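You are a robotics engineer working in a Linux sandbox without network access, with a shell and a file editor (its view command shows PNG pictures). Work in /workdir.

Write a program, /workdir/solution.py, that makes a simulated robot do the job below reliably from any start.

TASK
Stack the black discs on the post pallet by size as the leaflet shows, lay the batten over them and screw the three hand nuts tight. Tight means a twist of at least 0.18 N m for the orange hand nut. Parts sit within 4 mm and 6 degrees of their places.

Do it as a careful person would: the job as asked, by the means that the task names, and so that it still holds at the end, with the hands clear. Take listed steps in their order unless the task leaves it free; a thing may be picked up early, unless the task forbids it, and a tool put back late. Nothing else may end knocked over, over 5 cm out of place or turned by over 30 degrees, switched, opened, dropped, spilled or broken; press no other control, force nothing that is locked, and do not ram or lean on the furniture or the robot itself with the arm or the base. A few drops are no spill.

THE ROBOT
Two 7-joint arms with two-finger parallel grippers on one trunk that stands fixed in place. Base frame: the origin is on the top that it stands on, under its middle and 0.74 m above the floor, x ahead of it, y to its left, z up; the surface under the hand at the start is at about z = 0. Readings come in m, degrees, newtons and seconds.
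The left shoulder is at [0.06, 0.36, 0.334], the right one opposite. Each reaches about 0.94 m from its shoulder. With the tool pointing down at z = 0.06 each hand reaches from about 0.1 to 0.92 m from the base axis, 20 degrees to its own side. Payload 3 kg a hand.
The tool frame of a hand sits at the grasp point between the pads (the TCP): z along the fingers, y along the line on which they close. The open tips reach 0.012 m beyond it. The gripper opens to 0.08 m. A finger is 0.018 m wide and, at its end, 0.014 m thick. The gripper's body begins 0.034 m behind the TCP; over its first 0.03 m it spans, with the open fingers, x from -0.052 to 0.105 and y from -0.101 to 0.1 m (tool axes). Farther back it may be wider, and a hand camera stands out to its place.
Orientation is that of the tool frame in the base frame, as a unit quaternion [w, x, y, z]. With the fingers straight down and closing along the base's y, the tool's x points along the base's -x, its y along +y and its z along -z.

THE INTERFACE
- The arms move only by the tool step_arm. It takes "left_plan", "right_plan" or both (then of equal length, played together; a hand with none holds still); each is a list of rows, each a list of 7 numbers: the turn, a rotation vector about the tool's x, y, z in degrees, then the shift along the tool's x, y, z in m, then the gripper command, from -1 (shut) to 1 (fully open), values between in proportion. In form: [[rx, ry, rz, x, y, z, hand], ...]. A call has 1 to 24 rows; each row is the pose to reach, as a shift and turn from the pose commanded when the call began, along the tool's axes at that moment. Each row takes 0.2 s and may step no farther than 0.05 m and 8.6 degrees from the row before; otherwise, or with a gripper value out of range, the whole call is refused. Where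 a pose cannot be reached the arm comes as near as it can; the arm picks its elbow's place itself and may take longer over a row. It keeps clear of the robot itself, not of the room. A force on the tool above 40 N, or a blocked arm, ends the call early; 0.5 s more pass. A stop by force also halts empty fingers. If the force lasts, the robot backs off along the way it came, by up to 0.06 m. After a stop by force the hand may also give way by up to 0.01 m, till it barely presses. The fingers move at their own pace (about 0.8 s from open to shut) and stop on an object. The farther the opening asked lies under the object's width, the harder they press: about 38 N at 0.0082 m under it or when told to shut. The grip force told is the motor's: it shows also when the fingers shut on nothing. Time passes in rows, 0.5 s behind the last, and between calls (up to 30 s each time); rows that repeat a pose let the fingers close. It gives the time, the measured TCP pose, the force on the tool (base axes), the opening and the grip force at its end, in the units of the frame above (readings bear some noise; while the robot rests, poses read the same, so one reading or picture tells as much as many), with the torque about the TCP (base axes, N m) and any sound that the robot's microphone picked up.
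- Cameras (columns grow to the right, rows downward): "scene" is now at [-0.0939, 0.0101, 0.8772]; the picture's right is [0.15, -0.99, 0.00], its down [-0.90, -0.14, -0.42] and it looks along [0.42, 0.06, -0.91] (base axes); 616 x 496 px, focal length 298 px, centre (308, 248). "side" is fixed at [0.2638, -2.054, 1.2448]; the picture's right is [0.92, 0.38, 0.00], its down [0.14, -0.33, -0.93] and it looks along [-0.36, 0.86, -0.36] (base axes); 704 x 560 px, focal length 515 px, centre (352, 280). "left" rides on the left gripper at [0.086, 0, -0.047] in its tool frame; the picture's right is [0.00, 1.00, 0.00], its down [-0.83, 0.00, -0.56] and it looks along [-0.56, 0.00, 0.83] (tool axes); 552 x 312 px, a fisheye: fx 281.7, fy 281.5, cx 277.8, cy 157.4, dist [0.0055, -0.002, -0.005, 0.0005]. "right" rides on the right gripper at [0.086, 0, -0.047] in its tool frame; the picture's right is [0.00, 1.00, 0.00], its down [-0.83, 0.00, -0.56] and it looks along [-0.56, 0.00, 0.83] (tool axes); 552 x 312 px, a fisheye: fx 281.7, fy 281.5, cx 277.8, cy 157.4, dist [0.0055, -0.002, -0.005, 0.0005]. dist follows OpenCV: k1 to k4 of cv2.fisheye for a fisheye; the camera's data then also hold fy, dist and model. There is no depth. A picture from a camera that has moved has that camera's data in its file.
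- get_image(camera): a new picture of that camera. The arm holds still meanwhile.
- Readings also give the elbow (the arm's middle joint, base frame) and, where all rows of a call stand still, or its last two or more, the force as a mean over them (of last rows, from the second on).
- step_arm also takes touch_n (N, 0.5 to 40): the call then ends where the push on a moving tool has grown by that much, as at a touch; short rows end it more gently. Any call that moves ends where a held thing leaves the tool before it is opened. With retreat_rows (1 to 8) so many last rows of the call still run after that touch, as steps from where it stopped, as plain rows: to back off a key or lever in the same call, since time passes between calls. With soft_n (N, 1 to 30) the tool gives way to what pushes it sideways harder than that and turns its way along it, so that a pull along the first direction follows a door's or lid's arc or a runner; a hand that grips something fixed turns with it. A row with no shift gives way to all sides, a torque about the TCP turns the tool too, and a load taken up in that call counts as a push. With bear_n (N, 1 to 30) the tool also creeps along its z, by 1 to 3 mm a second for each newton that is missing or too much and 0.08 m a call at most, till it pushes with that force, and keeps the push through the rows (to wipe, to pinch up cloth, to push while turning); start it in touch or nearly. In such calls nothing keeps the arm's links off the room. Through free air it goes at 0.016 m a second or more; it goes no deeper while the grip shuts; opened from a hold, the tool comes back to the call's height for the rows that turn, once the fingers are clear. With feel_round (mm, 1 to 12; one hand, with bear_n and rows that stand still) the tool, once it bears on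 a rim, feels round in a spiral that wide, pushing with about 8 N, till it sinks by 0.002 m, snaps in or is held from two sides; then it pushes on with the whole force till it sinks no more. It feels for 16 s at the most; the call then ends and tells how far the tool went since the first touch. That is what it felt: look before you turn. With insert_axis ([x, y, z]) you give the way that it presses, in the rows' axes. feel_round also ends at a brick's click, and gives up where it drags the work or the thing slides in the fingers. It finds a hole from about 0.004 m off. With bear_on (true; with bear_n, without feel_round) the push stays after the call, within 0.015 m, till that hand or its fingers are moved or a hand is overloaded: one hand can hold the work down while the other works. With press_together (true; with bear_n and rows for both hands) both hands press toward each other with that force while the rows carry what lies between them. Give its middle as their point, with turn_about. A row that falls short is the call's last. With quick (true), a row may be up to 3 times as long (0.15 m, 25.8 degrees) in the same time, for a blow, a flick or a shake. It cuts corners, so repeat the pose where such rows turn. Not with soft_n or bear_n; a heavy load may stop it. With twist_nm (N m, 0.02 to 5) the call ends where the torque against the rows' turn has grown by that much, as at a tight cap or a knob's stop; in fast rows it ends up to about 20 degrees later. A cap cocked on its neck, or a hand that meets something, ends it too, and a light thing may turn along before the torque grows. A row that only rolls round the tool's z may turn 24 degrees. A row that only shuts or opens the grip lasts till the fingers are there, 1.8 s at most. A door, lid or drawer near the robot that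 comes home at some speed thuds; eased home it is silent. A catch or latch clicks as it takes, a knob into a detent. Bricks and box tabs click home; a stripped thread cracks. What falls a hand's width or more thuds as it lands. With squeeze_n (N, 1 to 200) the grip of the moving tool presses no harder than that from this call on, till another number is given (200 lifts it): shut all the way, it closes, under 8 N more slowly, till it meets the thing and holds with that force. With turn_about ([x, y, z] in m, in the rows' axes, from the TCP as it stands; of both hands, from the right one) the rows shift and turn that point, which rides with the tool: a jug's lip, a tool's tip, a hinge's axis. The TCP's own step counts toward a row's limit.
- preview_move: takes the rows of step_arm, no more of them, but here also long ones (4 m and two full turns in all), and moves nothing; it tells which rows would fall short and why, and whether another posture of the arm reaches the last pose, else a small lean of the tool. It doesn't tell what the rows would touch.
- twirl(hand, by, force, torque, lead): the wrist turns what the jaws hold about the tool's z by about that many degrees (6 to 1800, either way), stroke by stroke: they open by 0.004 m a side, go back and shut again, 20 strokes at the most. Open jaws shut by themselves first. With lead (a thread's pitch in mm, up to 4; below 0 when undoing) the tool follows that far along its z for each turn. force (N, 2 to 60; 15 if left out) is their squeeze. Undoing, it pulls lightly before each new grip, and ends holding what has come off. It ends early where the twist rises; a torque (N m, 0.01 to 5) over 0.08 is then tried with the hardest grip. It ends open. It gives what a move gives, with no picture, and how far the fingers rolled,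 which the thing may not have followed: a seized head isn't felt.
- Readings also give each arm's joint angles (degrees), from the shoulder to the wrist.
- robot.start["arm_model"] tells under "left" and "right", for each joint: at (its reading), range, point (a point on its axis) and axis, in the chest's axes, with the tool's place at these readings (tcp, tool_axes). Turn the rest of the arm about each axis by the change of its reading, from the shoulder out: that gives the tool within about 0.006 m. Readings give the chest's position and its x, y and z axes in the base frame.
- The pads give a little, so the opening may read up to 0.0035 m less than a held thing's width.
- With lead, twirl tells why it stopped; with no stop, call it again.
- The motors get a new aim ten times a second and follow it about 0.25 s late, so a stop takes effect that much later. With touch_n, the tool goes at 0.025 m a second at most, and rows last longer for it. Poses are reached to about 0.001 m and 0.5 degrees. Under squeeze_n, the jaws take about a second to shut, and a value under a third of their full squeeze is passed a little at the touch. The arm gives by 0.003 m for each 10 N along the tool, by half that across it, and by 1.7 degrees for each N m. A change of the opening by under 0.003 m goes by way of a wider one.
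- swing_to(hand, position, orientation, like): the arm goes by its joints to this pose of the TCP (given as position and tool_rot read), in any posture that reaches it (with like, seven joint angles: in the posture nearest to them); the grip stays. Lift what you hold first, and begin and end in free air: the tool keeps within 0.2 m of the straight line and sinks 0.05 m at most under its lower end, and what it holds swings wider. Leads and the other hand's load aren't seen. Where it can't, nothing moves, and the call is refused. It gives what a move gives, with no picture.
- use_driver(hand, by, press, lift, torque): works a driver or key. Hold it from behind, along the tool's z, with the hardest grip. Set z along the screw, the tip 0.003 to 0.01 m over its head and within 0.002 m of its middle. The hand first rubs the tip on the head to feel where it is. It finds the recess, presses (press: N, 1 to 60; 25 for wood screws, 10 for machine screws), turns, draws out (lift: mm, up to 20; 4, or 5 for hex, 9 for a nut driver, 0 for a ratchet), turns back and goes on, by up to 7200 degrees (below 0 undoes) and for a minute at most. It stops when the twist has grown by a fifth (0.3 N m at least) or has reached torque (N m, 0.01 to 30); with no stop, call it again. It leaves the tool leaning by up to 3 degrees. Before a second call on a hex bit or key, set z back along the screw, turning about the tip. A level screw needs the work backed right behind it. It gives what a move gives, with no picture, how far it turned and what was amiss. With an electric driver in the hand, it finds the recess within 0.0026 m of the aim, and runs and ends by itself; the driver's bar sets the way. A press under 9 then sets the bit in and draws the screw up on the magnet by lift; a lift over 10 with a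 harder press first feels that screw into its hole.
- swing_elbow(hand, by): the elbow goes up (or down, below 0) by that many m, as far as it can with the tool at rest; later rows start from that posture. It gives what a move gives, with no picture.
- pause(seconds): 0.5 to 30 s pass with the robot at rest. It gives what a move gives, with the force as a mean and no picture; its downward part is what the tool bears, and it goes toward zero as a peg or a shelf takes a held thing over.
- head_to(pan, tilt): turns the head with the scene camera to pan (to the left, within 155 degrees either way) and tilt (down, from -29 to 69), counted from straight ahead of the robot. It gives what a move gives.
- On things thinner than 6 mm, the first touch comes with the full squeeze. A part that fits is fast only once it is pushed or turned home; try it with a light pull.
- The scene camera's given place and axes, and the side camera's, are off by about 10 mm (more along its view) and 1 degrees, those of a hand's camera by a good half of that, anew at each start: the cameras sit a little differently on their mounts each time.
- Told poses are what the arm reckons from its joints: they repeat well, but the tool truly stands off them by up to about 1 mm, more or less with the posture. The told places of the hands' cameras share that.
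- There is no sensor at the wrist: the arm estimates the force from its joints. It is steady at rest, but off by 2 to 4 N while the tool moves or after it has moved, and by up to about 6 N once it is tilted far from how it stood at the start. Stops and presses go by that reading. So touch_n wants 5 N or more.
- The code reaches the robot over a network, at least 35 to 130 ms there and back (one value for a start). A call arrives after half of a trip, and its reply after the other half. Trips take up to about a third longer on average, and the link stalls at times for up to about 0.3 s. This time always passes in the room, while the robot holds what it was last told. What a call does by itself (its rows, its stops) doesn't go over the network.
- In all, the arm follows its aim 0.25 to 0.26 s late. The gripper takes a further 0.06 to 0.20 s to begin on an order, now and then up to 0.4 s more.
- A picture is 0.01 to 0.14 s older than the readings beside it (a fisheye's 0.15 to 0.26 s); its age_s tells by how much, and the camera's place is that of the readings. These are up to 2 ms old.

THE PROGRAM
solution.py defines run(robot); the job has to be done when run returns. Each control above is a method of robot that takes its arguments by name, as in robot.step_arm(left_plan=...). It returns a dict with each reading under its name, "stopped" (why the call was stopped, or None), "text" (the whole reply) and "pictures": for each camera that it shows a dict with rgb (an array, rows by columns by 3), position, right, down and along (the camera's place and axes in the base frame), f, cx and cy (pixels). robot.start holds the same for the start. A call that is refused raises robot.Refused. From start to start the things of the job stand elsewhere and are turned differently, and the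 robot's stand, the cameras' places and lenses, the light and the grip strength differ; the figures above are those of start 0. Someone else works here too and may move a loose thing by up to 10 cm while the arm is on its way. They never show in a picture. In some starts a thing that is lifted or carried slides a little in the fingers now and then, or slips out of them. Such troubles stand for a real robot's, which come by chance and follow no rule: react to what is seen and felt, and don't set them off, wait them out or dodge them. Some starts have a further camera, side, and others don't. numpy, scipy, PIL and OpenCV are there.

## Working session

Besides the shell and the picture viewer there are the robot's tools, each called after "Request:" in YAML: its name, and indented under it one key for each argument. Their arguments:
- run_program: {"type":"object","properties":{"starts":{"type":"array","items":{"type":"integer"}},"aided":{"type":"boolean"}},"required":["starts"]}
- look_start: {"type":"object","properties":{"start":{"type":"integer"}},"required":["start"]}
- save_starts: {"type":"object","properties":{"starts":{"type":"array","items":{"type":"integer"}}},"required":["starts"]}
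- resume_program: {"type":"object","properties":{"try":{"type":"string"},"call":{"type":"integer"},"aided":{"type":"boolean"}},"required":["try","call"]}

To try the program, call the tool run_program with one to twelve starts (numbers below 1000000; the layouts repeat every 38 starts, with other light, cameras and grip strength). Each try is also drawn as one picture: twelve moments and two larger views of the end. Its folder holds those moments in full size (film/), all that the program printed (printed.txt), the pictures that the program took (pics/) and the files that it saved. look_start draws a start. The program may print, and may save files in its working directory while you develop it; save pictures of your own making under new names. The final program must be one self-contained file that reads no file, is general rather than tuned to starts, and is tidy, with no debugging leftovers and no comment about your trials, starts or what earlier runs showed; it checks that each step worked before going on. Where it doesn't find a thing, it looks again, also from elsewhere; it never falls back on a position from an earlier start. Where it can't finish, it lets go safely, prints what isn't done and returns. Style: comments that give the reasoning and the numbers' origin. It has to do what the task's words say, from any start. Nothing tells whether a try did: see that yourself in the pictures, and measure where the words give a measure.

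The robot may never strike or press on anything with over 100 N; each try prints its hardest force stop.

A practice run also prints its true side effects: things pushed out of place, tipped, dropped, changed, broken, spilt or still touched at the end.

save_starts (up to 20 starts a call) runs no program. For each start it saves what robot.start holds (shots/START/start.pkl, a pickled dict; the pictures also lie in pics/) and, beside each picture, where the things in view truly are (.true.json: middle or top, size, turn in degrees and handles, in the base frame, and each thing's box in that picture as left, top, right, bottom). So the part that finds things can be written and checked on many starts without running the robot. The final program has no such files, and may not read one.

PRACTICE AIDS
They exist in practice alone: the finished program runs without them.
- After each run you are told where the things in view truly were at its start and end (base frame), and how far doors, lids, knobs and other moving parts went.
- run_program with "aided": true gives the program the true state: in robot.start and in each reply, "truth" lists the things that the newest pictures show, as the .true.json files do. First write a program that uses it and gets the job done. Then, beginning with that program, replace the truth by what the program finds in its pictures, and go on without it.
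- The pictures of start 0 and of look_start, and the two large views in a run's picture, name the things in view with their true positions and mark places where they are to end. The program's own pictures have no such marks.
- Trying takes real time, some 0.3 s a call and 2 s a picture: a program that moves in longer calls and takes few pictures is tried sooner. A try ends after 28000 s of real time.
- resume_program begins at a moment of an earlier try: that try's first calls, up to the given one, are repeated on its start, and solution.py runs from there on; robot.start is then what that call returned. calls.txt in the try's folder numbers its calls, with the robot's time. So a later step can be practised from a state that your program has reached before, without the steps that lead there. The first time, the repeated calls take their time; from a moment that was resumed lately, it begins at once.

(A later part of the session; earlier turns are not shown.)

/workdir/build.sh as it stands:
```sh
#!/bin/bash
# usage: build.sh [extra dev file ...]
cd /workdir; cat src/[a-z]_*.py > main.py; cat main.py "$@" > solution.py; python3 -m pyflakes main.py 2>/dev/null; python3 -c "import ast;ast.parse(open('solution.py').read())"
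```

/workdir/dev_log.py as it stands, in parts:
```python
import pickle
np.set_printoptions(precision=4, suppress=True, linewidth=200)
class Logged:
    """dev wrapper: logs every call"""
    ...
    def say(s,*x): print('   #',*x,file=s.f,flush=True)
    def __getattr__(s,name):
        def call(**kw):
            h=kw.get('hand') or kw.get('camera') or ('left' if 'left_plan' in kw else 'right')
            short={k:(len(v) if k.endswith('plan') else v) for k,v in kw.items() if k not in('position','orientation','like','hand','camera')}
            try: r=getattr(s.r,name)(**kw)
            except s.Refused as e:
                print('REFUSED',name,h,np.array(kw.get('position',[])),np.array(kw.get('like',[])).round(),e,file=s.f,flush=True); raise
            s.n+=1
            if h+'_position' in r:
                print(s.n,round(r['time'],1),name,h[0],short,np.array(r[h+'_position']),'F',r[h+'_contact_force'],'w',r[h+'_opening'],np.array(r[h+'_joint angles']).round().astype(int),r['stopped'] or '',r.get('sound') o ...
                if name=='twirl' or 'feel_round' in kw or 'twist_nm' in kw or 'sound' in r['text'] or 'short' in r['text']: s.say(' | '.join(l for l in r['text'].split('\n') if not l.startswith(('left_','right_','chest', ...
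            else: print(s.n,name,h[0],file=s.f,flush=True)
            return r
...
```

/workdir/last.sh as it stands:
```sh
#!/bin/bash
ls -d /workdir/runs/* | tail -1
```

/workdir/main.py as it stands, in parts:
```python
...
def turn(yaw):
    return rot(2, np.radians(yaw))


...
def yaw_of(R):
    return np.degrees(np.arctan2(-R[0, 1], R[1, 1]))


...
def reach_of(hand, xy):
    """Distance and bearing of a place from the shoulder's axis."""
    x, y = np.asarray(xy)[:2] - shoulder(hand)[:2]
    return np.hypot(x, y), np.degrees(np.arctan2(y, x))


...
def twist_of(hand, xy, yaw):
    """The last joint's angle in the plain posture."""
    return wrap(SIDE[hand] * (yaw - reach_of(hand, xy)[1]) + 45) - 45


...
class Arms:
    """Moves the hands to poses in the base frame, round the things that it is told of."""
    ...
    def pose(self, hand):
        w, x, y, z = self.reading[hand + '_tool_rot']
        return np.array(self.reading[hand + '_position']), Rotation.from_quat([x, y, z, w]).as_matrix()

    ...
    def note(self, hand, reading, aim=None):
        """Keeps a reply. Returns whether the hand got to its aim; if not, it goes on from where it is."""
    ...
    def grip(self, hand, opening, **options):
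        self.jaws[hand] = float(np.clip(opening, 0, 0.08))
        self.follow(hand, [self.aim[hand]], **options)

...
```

View /workdir/v/m.png

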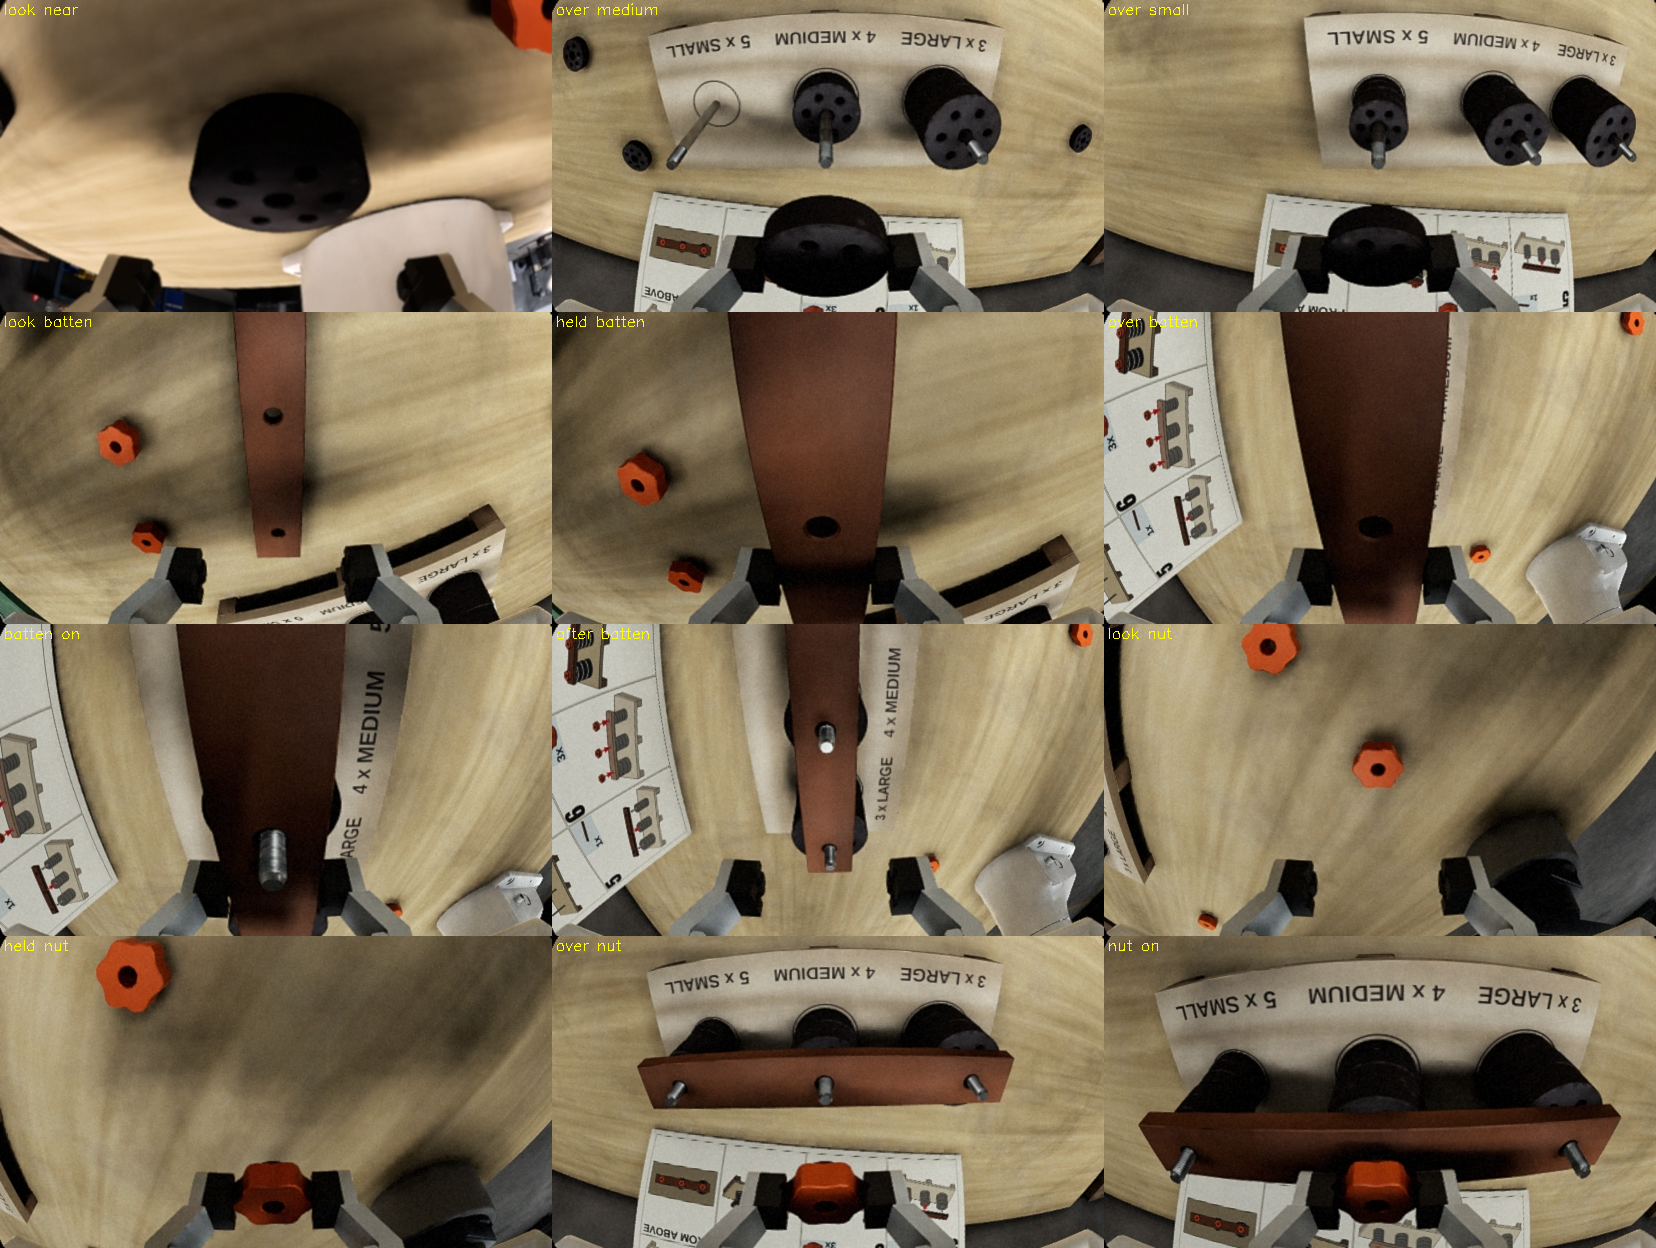

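```bash
cd /workdir && python3 - <<'E'
s=open('dev_log.py').read()
s=s.replace("import pickle","import pickle,time as _t").replace("            try: r=getattr","            t0=_t.time()\n            try: r=getattr").replace("            s.n+=1\n","            s.n+=1; print('[%.1f]'%(_t.time()-t0),end=' ',file=s.f)\n")
open('dev_log.py','w').write(s)
E
cat > dev_t.py <<'E'
def run(robot):
    robot=Logged(robot); h='right'
    for i in range(6):
        r=robot.twirl(hand=h,by=720,force=15,torque=0.25,lead=1.25)
        if i==0: robot.say(r['text'], list(r.keys()))
        t=robot.get_image(camera=h)['truth']; robot.say([(x['name'][:8],x['centre'],x['yaw']) for x in t if ('nut' in x['name'] or 'pallet' in x['name'] or 'batten' in x['name']) and x['centre'][2]>0.05])
        if 'twist' in (r['stopped'] or '') and i>1: break
E
./build.sh dev_log.py dev_t.py
```

```text
(no output)
```

Request:
resume_program:
  try: "018_start0"
  call: 440
  aided: true

```text
start 0: the program ran to its end; ended at 797 s after 8 calls; force stops 0; side effects: none; picture: runs/019_start0/film.png
truly, at the start (base frame, m): post pallet middle [0.418, 0.099, 0.062], turned -82.0 degrees; large black disc middle [0.195, 0.408, 0.01], turned -44.0 degrees; large black disc middle [0.281, -0.154, 0.01], turned -141.0 degrees; large black disc middle [0.49, 0.328, 0.01], turned 36.0 degrees; medium black disc middle [0.361, -0.318, 0.008], turned -3.0 degrees; medium black disc middle [0.359, 0.372, 0.008], turned -158.0 degrees; medium black disc middle [0.528, -0.234, 0.008], turned 81.0 degrees; medium black disc middle [0.387, 0.571, 0.008], turned -15.0 degrees; small black disc middle [0.28, 0.507, 0.006], turned -12.0 degrees; small black disc middle [0.387, -0.192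, 0.006], turned 93.0 degrees; small black disc middle [0.52, -0.124, 0.006], turned -114.0 degrees; small black disc middle [0.421, 0.449, 0.006], turned 146.0 degrees; small black disc middle [0.413, -0.417, 0.006], turned 137.0 degrees; clamp batten middle [0.182, 0.078, 0.006], turned -19.0 degrees; orange hand nut middle [0.161, -0.024, 0.008], turned -89.0 degrees; orange hand nut middle [0.246, -0.061, 0.008], turned 72.0 degrees
truly, at the end (base frame, m): post pallet middle [0.418, 0.098, 0.062], turned -82.0 degrees; large black disc middle [0.404, 0.192, 0.044], turned -4.0 degrees; large black disc middle [0.404, 0.192, 0.064], turned -128.0 degrees; large black disc middle [0.404, 0.191, 0.084], turned 44.0 degrees; medium black disc middle [0.419, 0.097, 0.042], turned 5.0 degrees; medium black disc middle [0.418, 0.098, 0.056], turned -152.0 degrees; medium black disc middle [0.418, 0.097, 0.071], turned 87.0 degrees; medium black disc middle [0.418, 0.098, 0.086], turned -7.0 degrees; small black disc middle [0.43, 0.003, 0.04], turned -1.0 degrees; small black disc middle [0.43, 0.004, 0.052], turned 101.0 degrees; small black disc middle [0.431, 0.004, 0.064], turned -166.0 degrees; small black disc middle [0.431, 0.004, 0.076], turned 153.0 degrees; small black disc middle [0.431, 0.004, 0.088], turned 144.0 degrees; clamp batten middle [0.418, 0.097, 0.1], turned 98.0 degrees; orange hand nut middle [0.418, 0.098, 0.114], turned 136.0 degrees; orange hand nut middle [0.246, -0.061, 0.008], turned 72.0 degrees
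```

```bash
cd /workdir; cat $(./last.sh)/log.txt | cut -c1-600
```

```text
[167.1] 1 671.9 twirl r {'by': 720, 'force': 15, 'torque': 0.25, 'lead': 1.25} [0.4176 0.0991 0.1283] F [1.3, -2.6, -1.0] w 0.046 [ 60  23  -8 120   4  38  42]  
   # fingers rolled: 720.0 | strokes: 6 [0.23, 0.2, -0.05]
   # time: 671.9
left_position: [0.3001, 0.7004, 0.4199]
left_tool_rot: [-0.001, -0.26, 0.966, -0.001]
left_contact_force: [-2.1, -2.5, -0.7]
left_mean force: [-2.09, -2.61, -0.65]
left_wrist_torque: [0.11, 0.01, 0.08]
left_opening: 0.0519
left_grip_force: 0.0
left_joint angles: [-29.8, -27.8, -20.9, 131.6, -9.9, 75.0, -15.9]
left_elbow: [-0.023, 0.3459, 0.65]
right_position: [0.4176, 0.0991, 0.1283]
right_tool_rot: [0.001, -0.066, 0.998, -0.009]
right_contact_force: [1.3, -2.6, -1.0]
right_mean force: [1.29, -2.38, -0.99]
right_wrist_torque: [0.23, 0.2, -0.05]
right_opening: 0.046
right_grip_force: 0.1
right_joint angles: [59.8, 23.1, -7.6, 120.0, 3.6, 37.8, 42.3]
right_elbow: [0.1701, -0.193, 0.593]
chest position: [-0.0001, 0.0002, 0.334]
chest axes: [[1.0, 0.0, 0.0], [0.0, 1.0, 0.0], [0.0, 0.0, 1.0]]
head pan, tilt: [8.7, 65.1]
fingers rolled: 720.0
strokes: 6 ['stopped', 'text', 'time', 'left_position', 'left_tool_rot', 'left_contact_force', 'left_mean force', 'left_wrist_torque', 'left_opening', 'left_grip_force', 'left_joint angles', 'left_elbow', 'right_position', 'right_tool_rot', 'right_contact_force', 'right_mean force', 'right_wrist_torque', 'right_opening', 'right_grip_force', 'right_joint angles', 'right_elbow', 'chest position', 'chest axes', 'head pan, tilt', 'fingers rolled', 'strokes', 'truth', 'pictures']
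[2.1] 2 get_image r
   # [('post pal', [0.418, 0.099, 0.062], -82.0), ('clamp ba', [0.419, 0.098, 0.1], 98.0), ('orange h', [0.418, 0.099, 0.119], 157.0)]
[202.3] 3 727.0 twirl r {'by': 720, 'force': 15, 'torque': 0.25, 'lead': 1.25} [0.4181 0.0988 0.1271] F [-0.1, -0.9, -1.6] w 0.0472 [ 62  23  -9 120   4  38  43]  
   # fingers rolled: 720.0 | strokes: 6 [0.12, -0.1, -0.11]
[2.1] 4 get_image r
   # [('post pal', [0.418, 0.098, 0.062], -82.0), ('clamp ba', [0.419, 0.098, 0.1], 98.0), ('orange h', [0.418, 0.098, 0.116], 158.0)]
[205.5] 5 781.8 twirl r {'by': 720, 'force': 15, 'torque': 0.25, 'lead': 1.25} [0.4178 0.0981 0.1261] F [1.0, -0.2, -0.8] w 0.0464 [ 62  24  -9 120   4  39  43]  
   # fingers rolled: 720.0 | strokes: 6 [-0.08, 0.14, -0.03]
[1.9] 6 get_image r
   # [('post pal', [0.418, 0.098, 0.062], -82.0), ('clamp ba', [0.418, 0.097, 0.1], 98.0), ('orange h', [0.418, 0.098, 0.114], 168.0)]
[54.2] 7 797.2 twirl r {'by': 720, 'force': 15, 'torque': 0.25, 'lead': 1.25} [0.4182 0.0982 0.1259] F [0.2, 0.5, -1.1] w 0.0452 [ 55  23  -3 119   1  39  20] the twist at the wrist rose to the torque asked for 
   # fingers rolled: 27.0 | strokes: 2 | stopped: the twist at the wrist rose to the torque asked for [-0.1, 0.06, -0.05]
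[1.5] 8 get_image r
   # [('post pal', [0.418, 0.098, 0.062], -82.0), ('clamp ba', [0.418, 0.097, 0.1], 98.0), ('orange h', [0.418, 0.098, 0.114], 136.0)]
```

```bash
cd /workdir
cat > dev_t.py <<'E'
def run(robot):
    robot=Logged(robot); h='right'; a=Arms(robot); a.jaws[h]=0
    P,R=a.aim[h]; P=P.copy(); y0=yaw_of(R); bearing=reach_of(h,P)[1]
    tw=twist_of(h,P,y0); robot.say('twist',tw)
    def roll(y_from,y_to,dz,step=24,**kw):
        n=int(np.ceil(abs(y_to-y_from)/step)); P0,R0=a.aim[h]
        rows=[[0,0,-(y_to-y_from)*k/n,0,0,dz*k/n,a.jaws[h]/0.04-1] for k in range(1,n+1)]
        r=robot.step_arm(**{h+'_plan':rows},**kw); return a.note(h,r,(P0-[0,0,dz],turn(y_to-y_from)@R0))
    def tr():
        t=robot.get_image(camera=h)['truth']; robot.say([(x['name'][:8],x['centre'],x['yaw']) for x in t if ('nut' in x['name'] or 'pallet' in x['name']) and x['centre'][2]>0.05])
    # right hand: tightening (yaw falling) raises the twist
    first=100-tw
    a.grip(h,0,squeeze_n=15)
    roll(0,-first,first/360*0.00125,twist_nm=0.15); total=first
    for i in range(9):
        a.grip(h,0.04); roll(0,300,0); a.grip(h,0,squeeze_n=15)
        y1=yaw_of(a.pose(h)[1])
        ok=roll(0,-300,300/360*0.00125,twist_nm=0.15)
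        if i in(0,3) or not ok: tr()
        if not ok: robot.say('stopped after',total+(y1-yaw_of(a.pose(h)[1]))%360); break
        total+=300
    a.grip(h,0.04); roll(0,120,0); a.grip(h,0,squeeze_n=200)
    for i in range(14):
        P0,R0=a.aim[h]; roll(0,-8,0,step=4); r=a.reading
        robot.say(i,'yaw',round(yaw_of(a.pose(h)[1]),1),'T',r[h+'_wrist_torque'],'w',r[h+'_opening'])
        if i%3==2: tr()
        if 'crack' in r['text'] or abs(r[h+'_wrist_torque'][2])>1.2: break
    a.grip(h,0.04); robot.say(a.reading[h+'_wrist_torque']); tr()
E
sed -i "s/'left_','right_','chest','head','time'/'left_','right_','chest','head','time','stopped'/" dev_log.py; ./build.sh dev_log.py dev_t.py
```

```text
(no output)
```

Request:
resume_program:
  try: "018_start0"
  call: 440
  aided: true

```text
start 0: the program ran to its end; ended at 646 s after 30 calls; force stops 0; side effects: none; picture: runs/020_start0/film.png
truly, at the start (base frame, m): post pallet middle [0.418, 0.099, 0.062], turned -82.0 degrees; large black disc middle [0.195, 0.408, 0.01], turned -44.0 degrees; large black disc middle [0.281, -0.154, 0.01], turned -141.0 degrees; large black disc middle [0.49, 0.328, 0.01], turned 36.0 degrees; medium black disc middle [0.361, -0.318, 0.008], turned -3.0 degrees; medium black disc middle [0.359, 0.372, 0.008], turned -158.0 degrees; medium black disc middle [0.528, -0.234, 0.008], turned 81.0 degrees; medium black disc middle [0.387, 0.571, 0.008], turned -15.0 degrees; small black disc middle [0.28, 0.507, 0.006], turned -12.0 degrees; small black disc middle [0.387, -0.192, 0.006], turned 93.0 degrees; small black disc middle [0.52, -0.124, 0.006], turned -114.0 degrees; small black disc middle [0.421, 0.449, 0.006], turned 146.0 degrees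; small black disc middle [0.413, -0.417, 0.006], turned 137.0 degrees; clamp batten middle [0.182, 0.078, 0.006], turned -19.0 degrees; orange hand nut middle [0.161, -0.024, 0.008], turned -89.0 degrees; orange hand nut middle [0.246, -0.061, 0.008], turned 72.0 degrees
truly, at the end (base frame, m): post pallet middle [0.419, 0.099, 0.062], turned -82.0 degrees; large black disc middle [0.405, 0.193, 0.044], turned -3.0 degrees; large black disc middle [0.405, 0.193, 0.064], turned -127.0 degrees; large black disc middle [0.405, 0.193, 0.084], turned 44.0 degrees; medium black disc middle [0.419, 0.099, 0.042], turned 5.0 degrees; medium black disc middle [0.419, 0.1, 0.057], turned -152.0 degrees; medium black disc middle [0.419, 0.099, 0.072], turned 88.0 degrees; medium black disc middle [0.419, 0.099, 0.087], turned -7.0 degrees; small black disc middle [0.431, 0.005, 0.04], turned -1.0 degrees; small black disc middle [0.432, 0.006, 0.052], turned 101.0 degrees; small black disc middle [0.433, 0.006, 0.064], turned -166.0 degrees; small black disc middle [0.432, 0.005, 0.076], turned 154.0 degrees; small black disc middle [0.432, 0.005, 0.088], turned 145.0 degrees; clamp batten middle [0.419, 0.098, 0.1], turned 98.0 degrees; orange hand nut middle [0.419, 0.099, 0.12], turned -130.0 degrees; orange hand nut middle [0.246, -0.061, 0.008], turned 72.0 degrees
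```

```bash
cd /workdir; cat $(./last.sh)/log.txt | sed "s/step_arm r {'right_plan'://; s/ F \[/ [/" | cut -c1-170 | grep -v get_image | awk 'NR<16 || NR>30' | grep -v " 2} \["
```

```text
   # twist 43.932147958983364
[9.9] 1 618.9  1, 'squeeze_n': 15} [0.4179 0.0993 0.1295] [-0.8, -0.5, 0.6] w 0.03 [ 47  23   5 120  -3  37  46]  
[12.2] 2 620.1  3, 'twist_nm': 0.15} [0.4179 0.0993 0.1293] [0.0, 1.2, -1.4] w 0.03 [ 56  23  -4 120   2  37  98]  
   # right joints allow a turn about the tool's z of: [50.0, -340.0] [-0.09, 0.05, 0.1]
[6.2] 3 621.1  1} [0.4179 0.0993 0.1292] [0.5, 0.6, -1.6] w 0.0402 [ 56  23  -4 120   2  37  99]  
[3.8] 4 624.3  13} [0.4182 0.0993 0.1296] [0.8, 0.5, 0.0] w 0.0402 [   6   33   47  118  -36   44 -177]  
[4.2] 5 625.7  1, 'squeeze_n': 15} [0.4181 0.0999 0.1294] [0.0, 0.8, -0.8] w 0.03 [   6   33   47  118  -36   44 -176]  
[13.8] 6 627.6  13, 'twist_nm': 0.15} [0.4184 0.0989 0.129 ] [1.9, -0.9, -2.7] w 0.03 [ 25  26  27 120 -18  39 -68] stopped in row 6 (right hand): the torque grew by the 
   # right joints allow a turn about the tool's z of: [230.0, -160.0] [0.09, 0.1, 0.08]
   # [('post pal', [0.418, 0.099, 0.062], -82.0), ('orange h', [0.418, 0.099, 0.121], -18.0)]
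   # stopped after 175.99176636942104
[4.7] 8 628.6  1} [0.4183 0.0989 0.129 ] [1.0, -0.5, -2.8] w 0.0402 [ 25  26  27 120 -18  39 -68]  
[2.9] 9 630.2  5} [0.4181 0.0996 0.129 ] [0.5, 1.4, -0.9] w 0.0402 [   5   34   48  118  -37   44 -176]  
[6.9] 10 631.4  1, 'squeeze_n': 200} [0.4182 0.0989 0.1289] [-0.2, 0.8, -0.5] w 0.0296 [   5   34   48  118  -37   44 -176]  
   # 7 yaw -172.0 T [0.2, 0.14, -0.08] w 0.0296
   # 8 yaw -180.0 T [0.15, -0.03, -0.22] w 0.0296
   # [('post pal', [0.419, 0.099, 0.062], -82.0), ('orange h', [0.419, 0.099, 0.121], -90.0)]
   # 9 yaw 171.7 T [-0.18, -0.12, -0.12] w 0.0296
   # 10 yaw 163.9 T [-0.28, 0.08, -0.09] w 0.0296
   # 11 yaw 156.1 T [0.07, 0.16, -0.08] w 0.0296
   # [('post pal', [0.419, 0.099, 0.062], -82.0), ('orange h', [0.419, 0.099, 0.12], -114.0)]
   # 12 yaw 147.8 T [0.01, -0.02, -0.03] w 0.0296
   # 13 yaw 140.0 T [0.17, -0.06, -0.07] w 0.0296
[5.0] 29 646.0  1} [0.4183 0.099  0.1286] [0.0, -1.2, -0.7] w 0.0398 [ 23  26  29 120 -20  39 -74]  
   # [0.13, -0.08, -0.07]
   # [('post pal', [0.419, 0.099, 0.062], -82.0), ('orange h', [0.419, 0.099, 0.12], -130.0)]
```

```bash
cd /workdir && cat > dev_t.py <<'E'
def run(robot):
    robot=Logged(robot); h='right'; a=Arms(robot); a.jaws[h]=0
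    P,R=a.aim[h]; y0=yaw_of(R); tw=twist_of(h,P,y0)
    def roll(by,dz,step=24,pre=None,post=None,**kw):
        n=int(np.ceil(abs(by)/step)); P0,R0=a.aim[h]; rows=[]
        if pre is not None: a.jaws[h]=pre; rows.append([0,0,0,0,0,0,pre/0.04-1])
        rows+=[[0,0,by*k/n,0,0,dz*k/n,a.jaws[h]/0.04-1] for k in range(1,n+1)]
        if post is not None: a.jaws[h]=post; rows+=[rows[-1],rows[-1][:6]+[post/0.04-1]]
        r=robot.step_arm(**{h+'_plan':rows},**kw); return a.note(h,r,(P0-[0,0,dz],turn(-by)@R0))
    def tr():
        t=robot.get_image(camera=h)['truth']; robot.say([(x['centre'],x['yaw']) for x in t if ('nut' in x['name'] or 'pallet' in x['name']) and x['centre'][2]>0.05])
    first=100-tw; total=first
    roll(first,first/360*0.00125,post=0.04,twist_nm=0.35,squeeze_n=12)
    for i in range(9):
        roll(-300,0); y1=yaw_of(a.pose(h)[1])
        ok=roll(300,300/360*0.00125,pre=0,post=0.04,twist_nm=0.35)
        if i in(0,5,6) or not ok: tr()
        if not ok: robot.say('stopped after',total+(y1-yaw_of(a.pose(h)[1]))%360); break
        total+=300
    y=yaw_of(a.pose(h)[1])
    a.grip(h,0.04); robot.say('open',a.reading[h+'_wrist_torque'])
    if twist_of(h,P,y)>-20: roll(-120,0)
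    a.grip(h,0,squeeze_n=200); robot.say('shut',a.reading[h+'_wrist_torque'])
    for i in range(12):
        roll(8,0,step=4); r=a.reading
        robot.say(i,'yaw',round(yaw_of(a.pose(h)[1]),1),'T',r[h+'_wrist_torque'],'w',r[h+'_opening'],r[h+'_grip_force'])
        if i%2==1: tr()
        if 'crack' in r['text']: break
    a.grip(h,0.04); robot.say(a.reading[h+'_wrist_torque']); tr()
E
sed -i "s/'left_','right_','chest','head','time','stopped'/'left','right','chest','head','time','stopped'/" dev_log.py; ./build.sh dev_log.py dev_t.py
```

```text
(no output)
```

Request:
resume_program:
  try: "018_start0"
  call: 440
  aided: true

```text
start 0: the program ran to its end; ended at 711 s after 45 calls; force stops 0; side effects: none; picture: runs/021_start0/film.png
truly, at the start (base frame, m): post pallet middle [0.418, 0.099, 0.062], turned -82.0 degrees; large black disc middle [0.195, 0.408, 0.01], turned -44.0 degrees; large black disc middle [0.281, -0.154, 0.01], turned -141.0 degrees; large black disc middle [0.49, 0.328, 0.01], turned 36.0 degrees; medium black disc middle [0.361, -0.318, 0.008], turned -3.0 degrees; medium black disc middle [0.359, 0.372, 0.008], turned -158.0 degrees; medium black disc middle [0.528, -0.234, 0.008], turned 81.0 degrees; medium black disc middle [0.387, 0.571, 0.008], turned -15.0 degrees; small black disc middle [0.28, 0.507, 0.006], turned -12.0 degrees; small black disc middle [0.387, -0.192, 0.006], turned 93.0 degrees; small black disc middle [0.52, -0.124, 0.006], turned -114.0 degrees; small black disc middle [0.421, 0.449, 0.006], turned 146.0 degrees; small black disc middle [0.413, -0.417, 0.006], turned 137.0 degrees; clamp batten middle [0.182, 0.078, 0.006], turned -19.0 degrees; orange hand nut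 middle [0.161, -0.024, 0.008], turned -89.0 degrees; orange hand nut middle [0.246, -0.061, 0.008], turned 72.0 degrees
truly, at the end (base frame, m): post pallet middle [0.418, 0.099, 0.062], turned -93.0 degrees; large black disc middle [0.422, 0.194, 0.044], turned -14.0 degrees; large black disc middle [0.422, 0.194, 0.064], turned -138.0 degrees; large black disc middle [0.422, 0.193, 0.084], turned 33.0 degrees; medium black disc middle [0.418, 0.099, 0.041], turned -6.0 degrees; medium black disc middle [0.418, 0.099, 0.056], turned -163.0 degrees; medium black disc middle [0.418, 0.099, 0.071], turned 77.0 degrees; medium black disc middle [0.418, 0.099, 0.086], turned -18.0 degrees; small black disc middle [0.412, 0.004, 0.04], turned -12.0 degrees; small black disc middle [0.413, 0.005, 0.052], turned 90.0 degrees; small black disc middle [0.414, 0.005, 0.064], turned -177.0 degrees; small black disc middle [0.413, 0.004, 0.076], turned 142.0 degrees; small black disc middle [0.413, 0.004, 0.088], turned 134.0 degrees; clamp batten middle [0.418, 0.098, 0.1], turned 87.0 degrees; orange hand nut middle [0.418, 0.099, 0.114], turned 96.0 degrees; orange hand nut middle [0.246, -0.061, 0.008], turned 72.0 degrees
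```

```bash
cd /workdir; cat $(./last.sh)/log.txt | sed "s/step_arm r {'right_plan'://; s/ F \[/ [/; s/, 'twist_nm': 0.35//" | cut -c1-150 | grep -v get_image | grep -v " 2} \[" | grep -v ' 13} '
```

```text
[8.6] 1 619.4  5, 'squeeze_n': 12} [0.4179 0.0993 0.1292] [1.2, -0.1, 1.2] w 0.0402 [ 56  23  -4 120   2  37  98]  
   #  [0.17, 0.17, 0.21]
[21.0] 3 627.4  16} [0.4182 0.0991 0.128 ] [0.8, -0.1, -0.4] w 0.0402 [ 55  23  -3 120   2  37  99]  
   #  [-0.11, 0.03, 0.21]
   # [([0.418, 0.099, 0.062], -82.0), ([0.418, 0.099, 0.12], 161.0)]
[23.4] 6 635.4  16} [0.4177 0.0993 0.1274] [0.3, -0.7, -0.2] w 0.0402 [ 56  23  -3 120   2  37  99]  
   #  [-0.02, 0.19, 0.15]
[27.2] 8 643.3  16} [0.4179 0.0991 0.1262] [1.1, -0.7, -0.6] w 0.0402 [ 56  23  -4 120   2  37  98]  
   #  [0.16, 0.12, -0.04]
[34.3] 10 651.6  16} [0.4181 0.0993 0.125 ] [0.2, -0.1, -1.6] w 0.0402 [ 56  23  -4 120   2  37  99]  
   #  [-0.06, 0.06, -0.13]
[34.2] 12 659.5  16} [0.418  0.0993 0.1244] [0.7, 0.3, -0.5] w 0.0402 [ 56  23  -4 120   2  37  98]  
   #  [-0.21, 0.13, -0.1]
[32.9] 14 667.6  16} [0.4181 0.0995 0.1233] [-0.3, 0.9, -0.6] w 0.0402 [ 58  24  -6 120   4  37  98]  
   #  [-0.08, -0.04, 0.03]
   # [([0.419, 0.099, 0.062], -82.0), ([0.419, 0.099, 0.115], 100.0)]
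[28.8] 17 675.5  16} [0.4184 0.0992 0.1222] [-0.2, -1.2, -0.1] w 0.0402 [ 56  24  -4 120   3  36  98]  
   #  [-0.01, 0.03, 0.1]
   # [([0.418, 0.099, 0.062], -82.0), ([0.418, 0.099, 0.114], 160.0)]
[23.8] 20 684.8  16} [0.418  0.0994 0.1211] [0.7, -0.7, -0.7] w 0.0398 [ 56  24  -4 120   3  36  98]  
   #  [0.27, 0.09, -0.05]
[28.9] 22 694.0  16} [0.4177 0.0998 0.12  ] [0.7, 0.1, -0.6] w 0.0398 [ 59  24  -7 120   4  36  98]  
   #  [-0.16, 0.03, 0.0]
[0.7] 23 694.7  1} [0.4177 0.0997 0.12  ] [0.6, 0.3, -0.4] w 0.0398 [ 59  24  -7 120   4  36  98]  
   # open [-0.21, 0.02, 0.0]
[2.0] 24 696.3  5} [0.418  0.0995 0.1201] [0.2, -0.3, 0.3] w 0.0398 [ 37  25  15 120 -11  37 -13]  
[3.5] 25 697.2  1, 'squeeze_n': 200} [0.4182 0.0993 0.1204] [-0.9, -1.7, 1.8] w 0.0293 [ 37  25  15 120 -11  37 -12]  
   # shut [-0.06, 0.19, -0.04]
   # 0 yaw 65.0 T [-0.23, 0.13, 0.29] w 0.0293 37.7
   # 1 yaw 57.2 T [-0.19, -0.18, 0.35] w 0.0293 37.6
   # [([0.419, 0.099, 0.062], -92.0), ([0.419, 0.099, 0.114], 104.0)]
   # 2 yaw 48.9 T [0.02, 0.34, 0.49] w 0.0293 38.4
   # 3 yaw 40.7 T [0.29, 0.05, 0.33] w 0.0296 37.9
   # [([0.418, 0.099, 0.062], -93.0), ([0.418, 0.099, 0.114], 98.0)]
   # 4 yaw 32.5 T [-0.28, 0.25, 0.06] w 0.0296 37.8
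   # 5 yaw 24.4 T [0.07, 0.38, 0.06] w 0.0293 37.7
   # [([0.418, 0.099, 0.062], -93.0), ([0.418, 0.099, 0.114], 98.0)]
   # 6 yaw 17.1 T [-0.08, 0.2, 0.54] w 0.0293 38.4
   # 7 yaw 8.6 T [-0.21, 0.17, 0.39] w 0.0296 38.1
   # [([0.418, 0.099, 0.062], -93.0), ([0.418, 0.099, 0.114], 97.0)]
   # 8 yaw 0.7 T [-0.04, 0.17, 0.07] w 0.0296 38.4
   # 9 yaw -7.2 T [0.06, 0.03, 0.24] w 0.0293 37.9
   # [([0.418, 0.099, 0.062], -93.0), ([0.418, 0.099, 0.114], 97.0)]
   # 10 yaw -15.1 T [-0.21, 0.01, 0.36] w 0.0296 38.5
   # 11 yaw -23.2 T [0.44, 0.01, 0.25] w 0.0296 37.9
   # [([0.418, 0.099, 0.062], -93.0), ([0.418, 0.099, 0.114], 96.0)]
[3.0] 44 710.9  1} [0.4177 0.0987 0.1203] [1.2, -0.5, 0.7] w 0.0398 [ 53  24  -1 121   0  36  76]  
   # [0.16, -0.05, -0.08]
   # [([0.418, 0.099, 0.062], -93.0), ([0.418, 0.099, 0.114], 96.0)]
```

```bash
cd /workdir
sed -n '452,462p' runs/021_start0/calls.txt; head -3 runs/021_start0/calls.txt; wc -l runs/021_start0/calls.txt
cat > dev_t.py <<'E'
def run(robot):
    robot=Logged(robot); h='right'; a=Arms(robot); a.jaws[h]=0.04
    def roll(by,dz,step=24,**kw):
        n=int(np.ceil(abs(by)/step)); P0,R0=a.aim[h]
        rows=[[0,0,by*k/n,0,0,dz*k/n,a.jaws[h]/0.04-1] for k in range(1,n+1)]
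        r=robot.step_arm(**{h+'_plan':rows},**kw); return a.note(h,r,(P0-[0,0,dz],turn(-by)@R0))
    def tr(t): return [(x['yaw']) for x in t if ('nut' in x['name'] or 'pallet' in x['name']) and x['centre'][2]>0.05]
    robot.get_image(camera=h)
    roll(-180,0); a.grip(h,0,squeeze_n=200); robot.say('shut',a.reading[h+'_wrist_torque'])
    for i in range(22):
        roll(4,0,step=4); r=a.reading; t=tr(r['truth'])
        robot.say('Q',i,'yaw',round(yaw_of(a.pose(h)[1]),1),'T',r[h+'_wrist_torque'][2],'w',r[h+'_opening'],t,t[1]-t[0])
    a.grip(h,0.04); robot.say('Q',a.reading[h+'_wrist_torque'],tr(robot.get_image(camera=h)['truth']))
E
./build.sh dev_log.py dev_t.py
```

```text
452 659.5 s step_arm
453 662.8 s step_arm
454 667.6 s step_arm
455 667.6 s get_image
456 670.8 s step_arm
457 675.5 s step_arm
458 675.6 s get_image
459 678.8 s step_arm
460 684.8 s step_arm
461 688.0 s step_arm
462 694.0 s step_arm
1 1.4 s step_arm
2 2.5 s step_arm
3 6.7 s step_arm
485 runs/021_start0/calls.txt
```

Request:
resume_program:
  try: "021_start0"
  call: 457
  aided: true

```text
start 0: the program ran to its end; ended at 697 s after 27 calls; force stops 0; side effects: none; picture: runs/022_start0/film.png
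truly, at the start (base frame, m): post pallet middle [0.418, 0.099, 0.062], turned -82.0 degrees; large black disc middle [0.195, 0.408, 0.01], turned -44.0 degrees; large black disc middle [0.281, -0.154, 0.01], turned -141.0 degrees; large black disc middle [0.49, 0.328, 0.01], turned 36.0 degrees; medium black disc middle [0.361, -0.318, 0.008], turned -3.0 degrees; medium black disc middle [0.359, 0.372, 0.008], turned -158.0 degrees; medium black disc middle [0.528, -0.234, 0.008], turned 81.0 degrees; medium black disc middle [0.387, 0.571, 0.008], turned -15.0 degrees; small black disc middle [0.28, 0.507, 0.006], turned -12.0 degrees; small black disc middle [0.387, -0.192, 0.006], turned 93.0 degrees; small black disc middle [0.52, -0.124, 0.006], turned -114.0 degrees; small black disc middle [0.421, 0.449, 0.006], turned 146.0 degrees; small black disc middle [0.413, -0.417, 0.006], turned 137.0 degrees; clamp batten middle [0.182, 0.078, 0.006], turned -19.0 degrees; orange hand nut middle [0.161, -0.024, 0.008], turned -89.0 degrees; orange hand nut middle [0.246, -0.061, 0.008], turned 72.0 degrees
truly, at the end (base frame, m): post pallet middle [0.418, 0.099, 0.062], turned -82.0 degrees; large black disc middle [0.405, 0.193, 0.044], turned -4.0 degrees; large black disc middle [0.405, 0.193, 0.064], turned -128.0 degrees; large black disc middle [0.405, 0.193, 0.084], turned 44.0 degrees; medium black disc middle [0.419, 0.099, 0.041], turned 5.0 degrees; medium black disc middle [0.419, 0.099, 0.056], turned -153.0 degrees; medium black disc middle [0.419, 0.099, 0.071], turned 87.0 degrees; medium black disc middle [0.419, 0.099, 0.086], turned -7.0 degrees; small black disc middle [0.431, 0.005, 0.04], turned -1.0 degrees; small black disc middle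 [0.431, 0.006, 0.052], turned 100.0 degrees; small black disc middle [0.432, 0.006, 0.064], turned -166.0 degrees; small black disc middle [0.432, 0.005, 0.076], turned 153.0 degrees; small black disc middle [0.431, 0.005, 0.088], turned 144.0 degrees; clamp batten middle [0.419, 0.098, 0.1], turned 98.0 degrees; orange hand nut middle [0.418, 0.099, 0.114], turned 109.0 degrees; orange hand nut middle [0.246, -0.061, 0.008], turned 72.0 degrees
```

```bash
cd /workdir; grep '# ' $(./last.sh)/log.txt | cut -c1-150
```

```text
   # shut [0.14, -0.08, -0.18]
   # Q 0 yaw 128.2 T -0.15 w 0.0296 [-82.0, 156.0] 238.0
   # Q 1 yaw 124.5 T -0.12 w 0.0296 [-82.0, 152.0] 234.0
   # Q 2 yaw 120.5 T -0.16 w 0.0296 [-82.0, 149.0] 231.0
   # Q 3 yaw 116.2 T -0.01 w 0.0296 [-82.0, 144.0] 226.0
   # Q 4 yaw 112.5 T 0.06 w 0.0296 [-82.0, 141.0] 223.0
   # Q 5 yaw 108.6 T 0.29 w 0.0296 [-82.0, 137.0] 219.0
   # Q 6 yaw 104.8 T 0.19 w 0.0296 [-82.0, 133.0] 215.0
   # Q 7 yaw 100.7 T 0.17 w 0.0296 [-82.0, 129.0] 211.0
   # Q 8 yaw 96.6 T -0.03 w 0.0296 [-82.0, 127.0] 209.0
   # Q 9 yaw 92.4 T 0.09 w 0.0296 [-82.0, 126.0] 208.0
   # Q 10 yaw 88.5 T 0.17 w 0.0293 [-82.0, 126.0] 208.0
   # Q 11 yaw 84.3 T -0.07 w 0.0289 [-82.0, 126.0] 208.0
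   # Q 12 yaw 80.9 T 0.13 w 0.0289 [-82.0, 126.0] 208.0
   # Q 13 yaw 76.9 T 0.11 w 0.0289 [-82.0, 123.0] 205.0
   # Q 14 yaw 72.9 T 0.44 w 0.0289 [-82.0, 119.0] 201.0
   # Q 15 yaw 69.1 T 0.22 w 0.0289 [-82.0, 116.0] 198.0
   # Q 16 yaw 65.3 T 0.47 w 0.0289 [-82.0, 113.0] 195.0
   # Q 17 yaw 60.9 T 0.47 w 0.0293 [-82.0, 110.0] 192.0
   # Q 18 yaw 57.0 T 0.39 w 0.0293 [-82.0, 109.0] 191.0
   # Q 19 yaw 53.0 T 0.19 w 0.0296 [-82.0, 109.0] 191.0
   # Q 20 yaw 48.8 T 0.24 w 0.0296 [-82.0, 109.0] 191.0
   # Q 21 yaw 44.6 T 0.07 w 0.0296 [-82.0, 109.0] 191.0
   # Q [-0.1, -0.05, -0.12] [-82.0, 109.0]
```

```bash
cd /workdir
cat > solution.py <<'E'
import time
def run(robot):
    t=time.time()
    for i in range(3): robot.pause(seconds=10)
    t1=time.time(); robot.get_image(camera='left')
    print(round(t%1000,1),round(t1%1000,1),round(time.time()%1000,1))
E
```

```text
(no output)
```

Request:
run_program:
  starts: [1,2,3]
  aided: true

```text
start 1: the program ran to its end; ended at 32 s after 4 calls; force stops 0; side effects: none; picture: runs/023_start1/film.png
truly, at the start (base frame, m): post pallet middle [0.365, -0.002, 0.062], turned -85.0 degrees; large black disc middle [0.127, 0.227, 0.01], turned -127.0 degrees; large black disc middle [0.395, -0.278, 0.01], turned 71.0 degrees; large black disc middle [0.52, 0.164, 0.01], turned -96.0 degrees; medium black disc middle [0.29, -0.225, 0.008], turned -122.0 degrees; medium black disc middle [0.427, 0.234, 0.008], turned 37.0 degrees; medium black disc middle [0.522, -0.326, 0.008], turned -167.0 degrees; small black disc middle [0.291, 0.282, 0.006], turned 150.0 degrees; small black disc middle [0.311, -0.346, 0.006], turned 3.0 degrees; small black disc middle [0.528, -0.161, 0.006], turned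 -104.0 degrees; small black disc middle [0.399, 0.367, 0.006], turned -97.0 degrees; small black disc middle [0.519, -0.487, 0.006], turned -172.0 degrees; clamp batten middle [0.139, 0.005, 0.006], turned 84.0 degrees; orange hand nut middle [0.207, -0.161, 0.008], turned 75.0 degrees; orange hand nut middle [0.086, -0.186, 0.008], turned -60.0 degrees; orange hand nut middle [0.268, 0.201, 0.008], turned 143.0 degrees
truly, at the end (base frame, m): post pallet middle [0.365, -0.002, 0.062], turned -85.0 degrees; large black disc middle [0.127, 0.227, 0.01], turned -127.0 degrees; large black disc middle [0.395, -0.278, 0.01], turned 71.0 degrees; large black disc middle [0.52, 0.164, 0.01], turned -96.0 degrees; medium black disc middle [0.29, -0.225, 0.008], turned -122.0 degrees; medium black disc middle [0.427, 0.234, 0.008], turned 37.0 degrees; medium black disc middle [0.522, -0.326, 0.008], turned -167.0 degrees; small black disc middle [0.291, 0.282, 0.006], turned 150.0 degrees; small black disc middle [0.311, -0.346, 0.006], turned 3.0 degrees; small black disc middle [0.528, -0.161, 0.006], turned -104.0 degrees; small black disc middle [0.399, 0.367, 0.006], turned -97.0 degrees; small black disc middle [0.519, -0.487, 0.006], turned -172.0 degrees; clamp batten middle [0.139, 0.005, 0.006], turned 84.0 degrees; orange hand nut middle [0.207, -0.161, 0.008], turned 75.0 degrees; orange hand nut middle [0.086, -0.186, 0.008], turned -60.0 degrees; orange hand nut middle [0.268, 0.201, 0.008], turned 143.0 degrees
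897.6 920.0 925.6

start 2: the program ran to its end; ended at 32 s after 4 calls; force stops 0; side effects: none; picture: runs/023_start2/film.png
truly, at the start (base frame, m): post pallet middle [0.417, 0.097, 0.062], turned -76.0 degrees; large black disc middle [0.251, 0.439, 0.01], turned -72.0 degrees; large black disc middle [0.383, -0.125, 0.01], turned 85.0 degrees; large black disc middle [0.488, 0.332, 0.01], turned -73.0 degrees; medium black disc middle [0.272, -0.13, 0.008], turned 8.0 degrees; medium black disc middle [0.363, 0.345, 0.008], turned 75.0 degrees; medium black disc middle [0.555, -0.199, 0.008], turned 79.0 degrees; small black disc middle [0.415, 0.469, 0.006], turned 34.0 degrees; small black disc middle [0.212, -0.225, 0.006], turned 80.0 degrees; small black disc middle [0.469, -0.118, 0.006], turned -121.0 degrees; small black disc middle [0.594, 0.417, 0.006], turned -104.0 degrees; small black disc middle [0.401, -0.269, 0.006], turned -99.0 degrees; clamp batten middle [0.158, 0.166, 0.006], turned 48.0 degrees; orange hand nut middle [0.248, -0.031, 0.008], turned 84.0 degrees; orange hand nut middle [0.287, -0.208, 0.008], turned 163.0 degrees; leaflet middle [0.673, 0.12, 0.133], turned -90.0 degrees
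truly, at the end (base frame, m): post pallet middle [0.417, 0.097, 0.062], turned -76.0 degrees; large black disc middle [0.251, 0.439, 0.01], turned -72.0 degrees; large black disc middle [0.383, -0.125, 0.01], turned 85.0 degrees; large black disc middle [0.488, 0.332, 0.01], turned -73.0 degrees; medium black disc middle [0.272, -0.13, 0.008], turned 8.0 degrees; medium black disc middle [0.363, 0.345, 0.008], turned 75.0 degrees; medium black disc middle [0.555, -0.199, 0.008], turned 79.0 degrees; small black disc middle [0.415, 0.469, 0.006], turned 34.0 degrees; small black disc middle [0.212, -0.225, 0.006], turned 80.0 degrees; small black disc middle [0.469, -0.118, 0.006], turned -121.0 degrees; small black disc middle [0.594, 0.417, 0.006], turned -104.0 degrees; small black disc middle [0.401, -0.269, 0.006], turned -99.0 degrees; clamp batten middle [0.158, 0.166, 0.006], turned 48.0 degrees; orange hand nut middle [0.248, -0.031, 0.008], turned 84.0 degrees; orange hand nut middle [0.287, -0.208, 0.008], turned 163.0 degrees; leaflet middle [0.673, 0.12, 0.133], turned -90.0 degrees
897.7 920.9 927.1

start 3: the program ran to its end; ended at 32 s after 4 calls; force stops 0; side effects: none; picture: runs/023_start3/film.png
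truly, at the start (base frame, m): post pallet middle [0.38, 0.1, 0.062], turned -90.0 degrees; large black disc middle [0.372, -0.144, 0.01], turned -43.0 degrees; large black disc middle [0.509, 0.256, 0.01], turned 91.0 degrees; medium black disc middle [0.242, -0.208, 0.008], turned 62.0 degrees; medium black disc middle [0.419, 0.314, 0.008], turned 157.0 degrees; medium black disc middle [0.551, -0.219, 0.008], turned 107.0 degrees; small black disc middle [0.402, 0.411, 0.006], turned -179.0 degrees; small black disc middle [0.443, -0.24, 0.006], turned -132.0 degrees; small black disc middle [0.47, -0.143, 0.006], turned 3.0 degrees; small black disc middle [0.469, 0.458, 0.006], turned 158.0 degrees; small black disc middle [0.364, -0.422, 0.006], turned 60.0 degrees; clamp batten middle [0.145, 0.111, 0.006], turned -107.0 degrees; orange hand nut middle [0.268, -0.088, 0.008], turned -107.0 degrees; leaflet middle [0.659, 0.065, 0.133], turned -89.0 degrees
truly, at the end (base frame, m): post pallet middle [0.38, 0.1, 0.062], turned -90.0 degrees; large black disc middle [0.372, -0.144, 0.01], turned -43.0 degrees; large black disc middle [0.509, 0.256, 0.01], turned 91.0 degrees; medium black disc middle [0.242, -0.208, 0.008], turned 62.0 degrees; medium black disc middle [0.419, 0.314, 0.008], turned 157.0 degrees; medium black disc middle [0.551, -0.219, 0.008], turned 107.0 degrees; small black disc middle [0.402, 0.411, 0.006], turned -179.0 degrees; small black disc middle [0.443, -0.24, 0.006], turned -132.0 degrees; small black disc middle [0.47, -0.143, 0.006], turned 3.0 degrees; small black disc middle [0.469, 0.458, 0.006], turned 158.0 degrees; small black disc middle [0.364, -0.422, 0.006], turned 60.0 degrees; clamp batten middle [0.145,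 0.111, 0.006], turned -107.0 degrees; orange hand nut middle [0.268, -0.088, 0.008], turned -107.0 degrees; leaflet middle [0.659, 0.065, 0.133], turned -89.0 degrees
897.6 920.7 926.9
```

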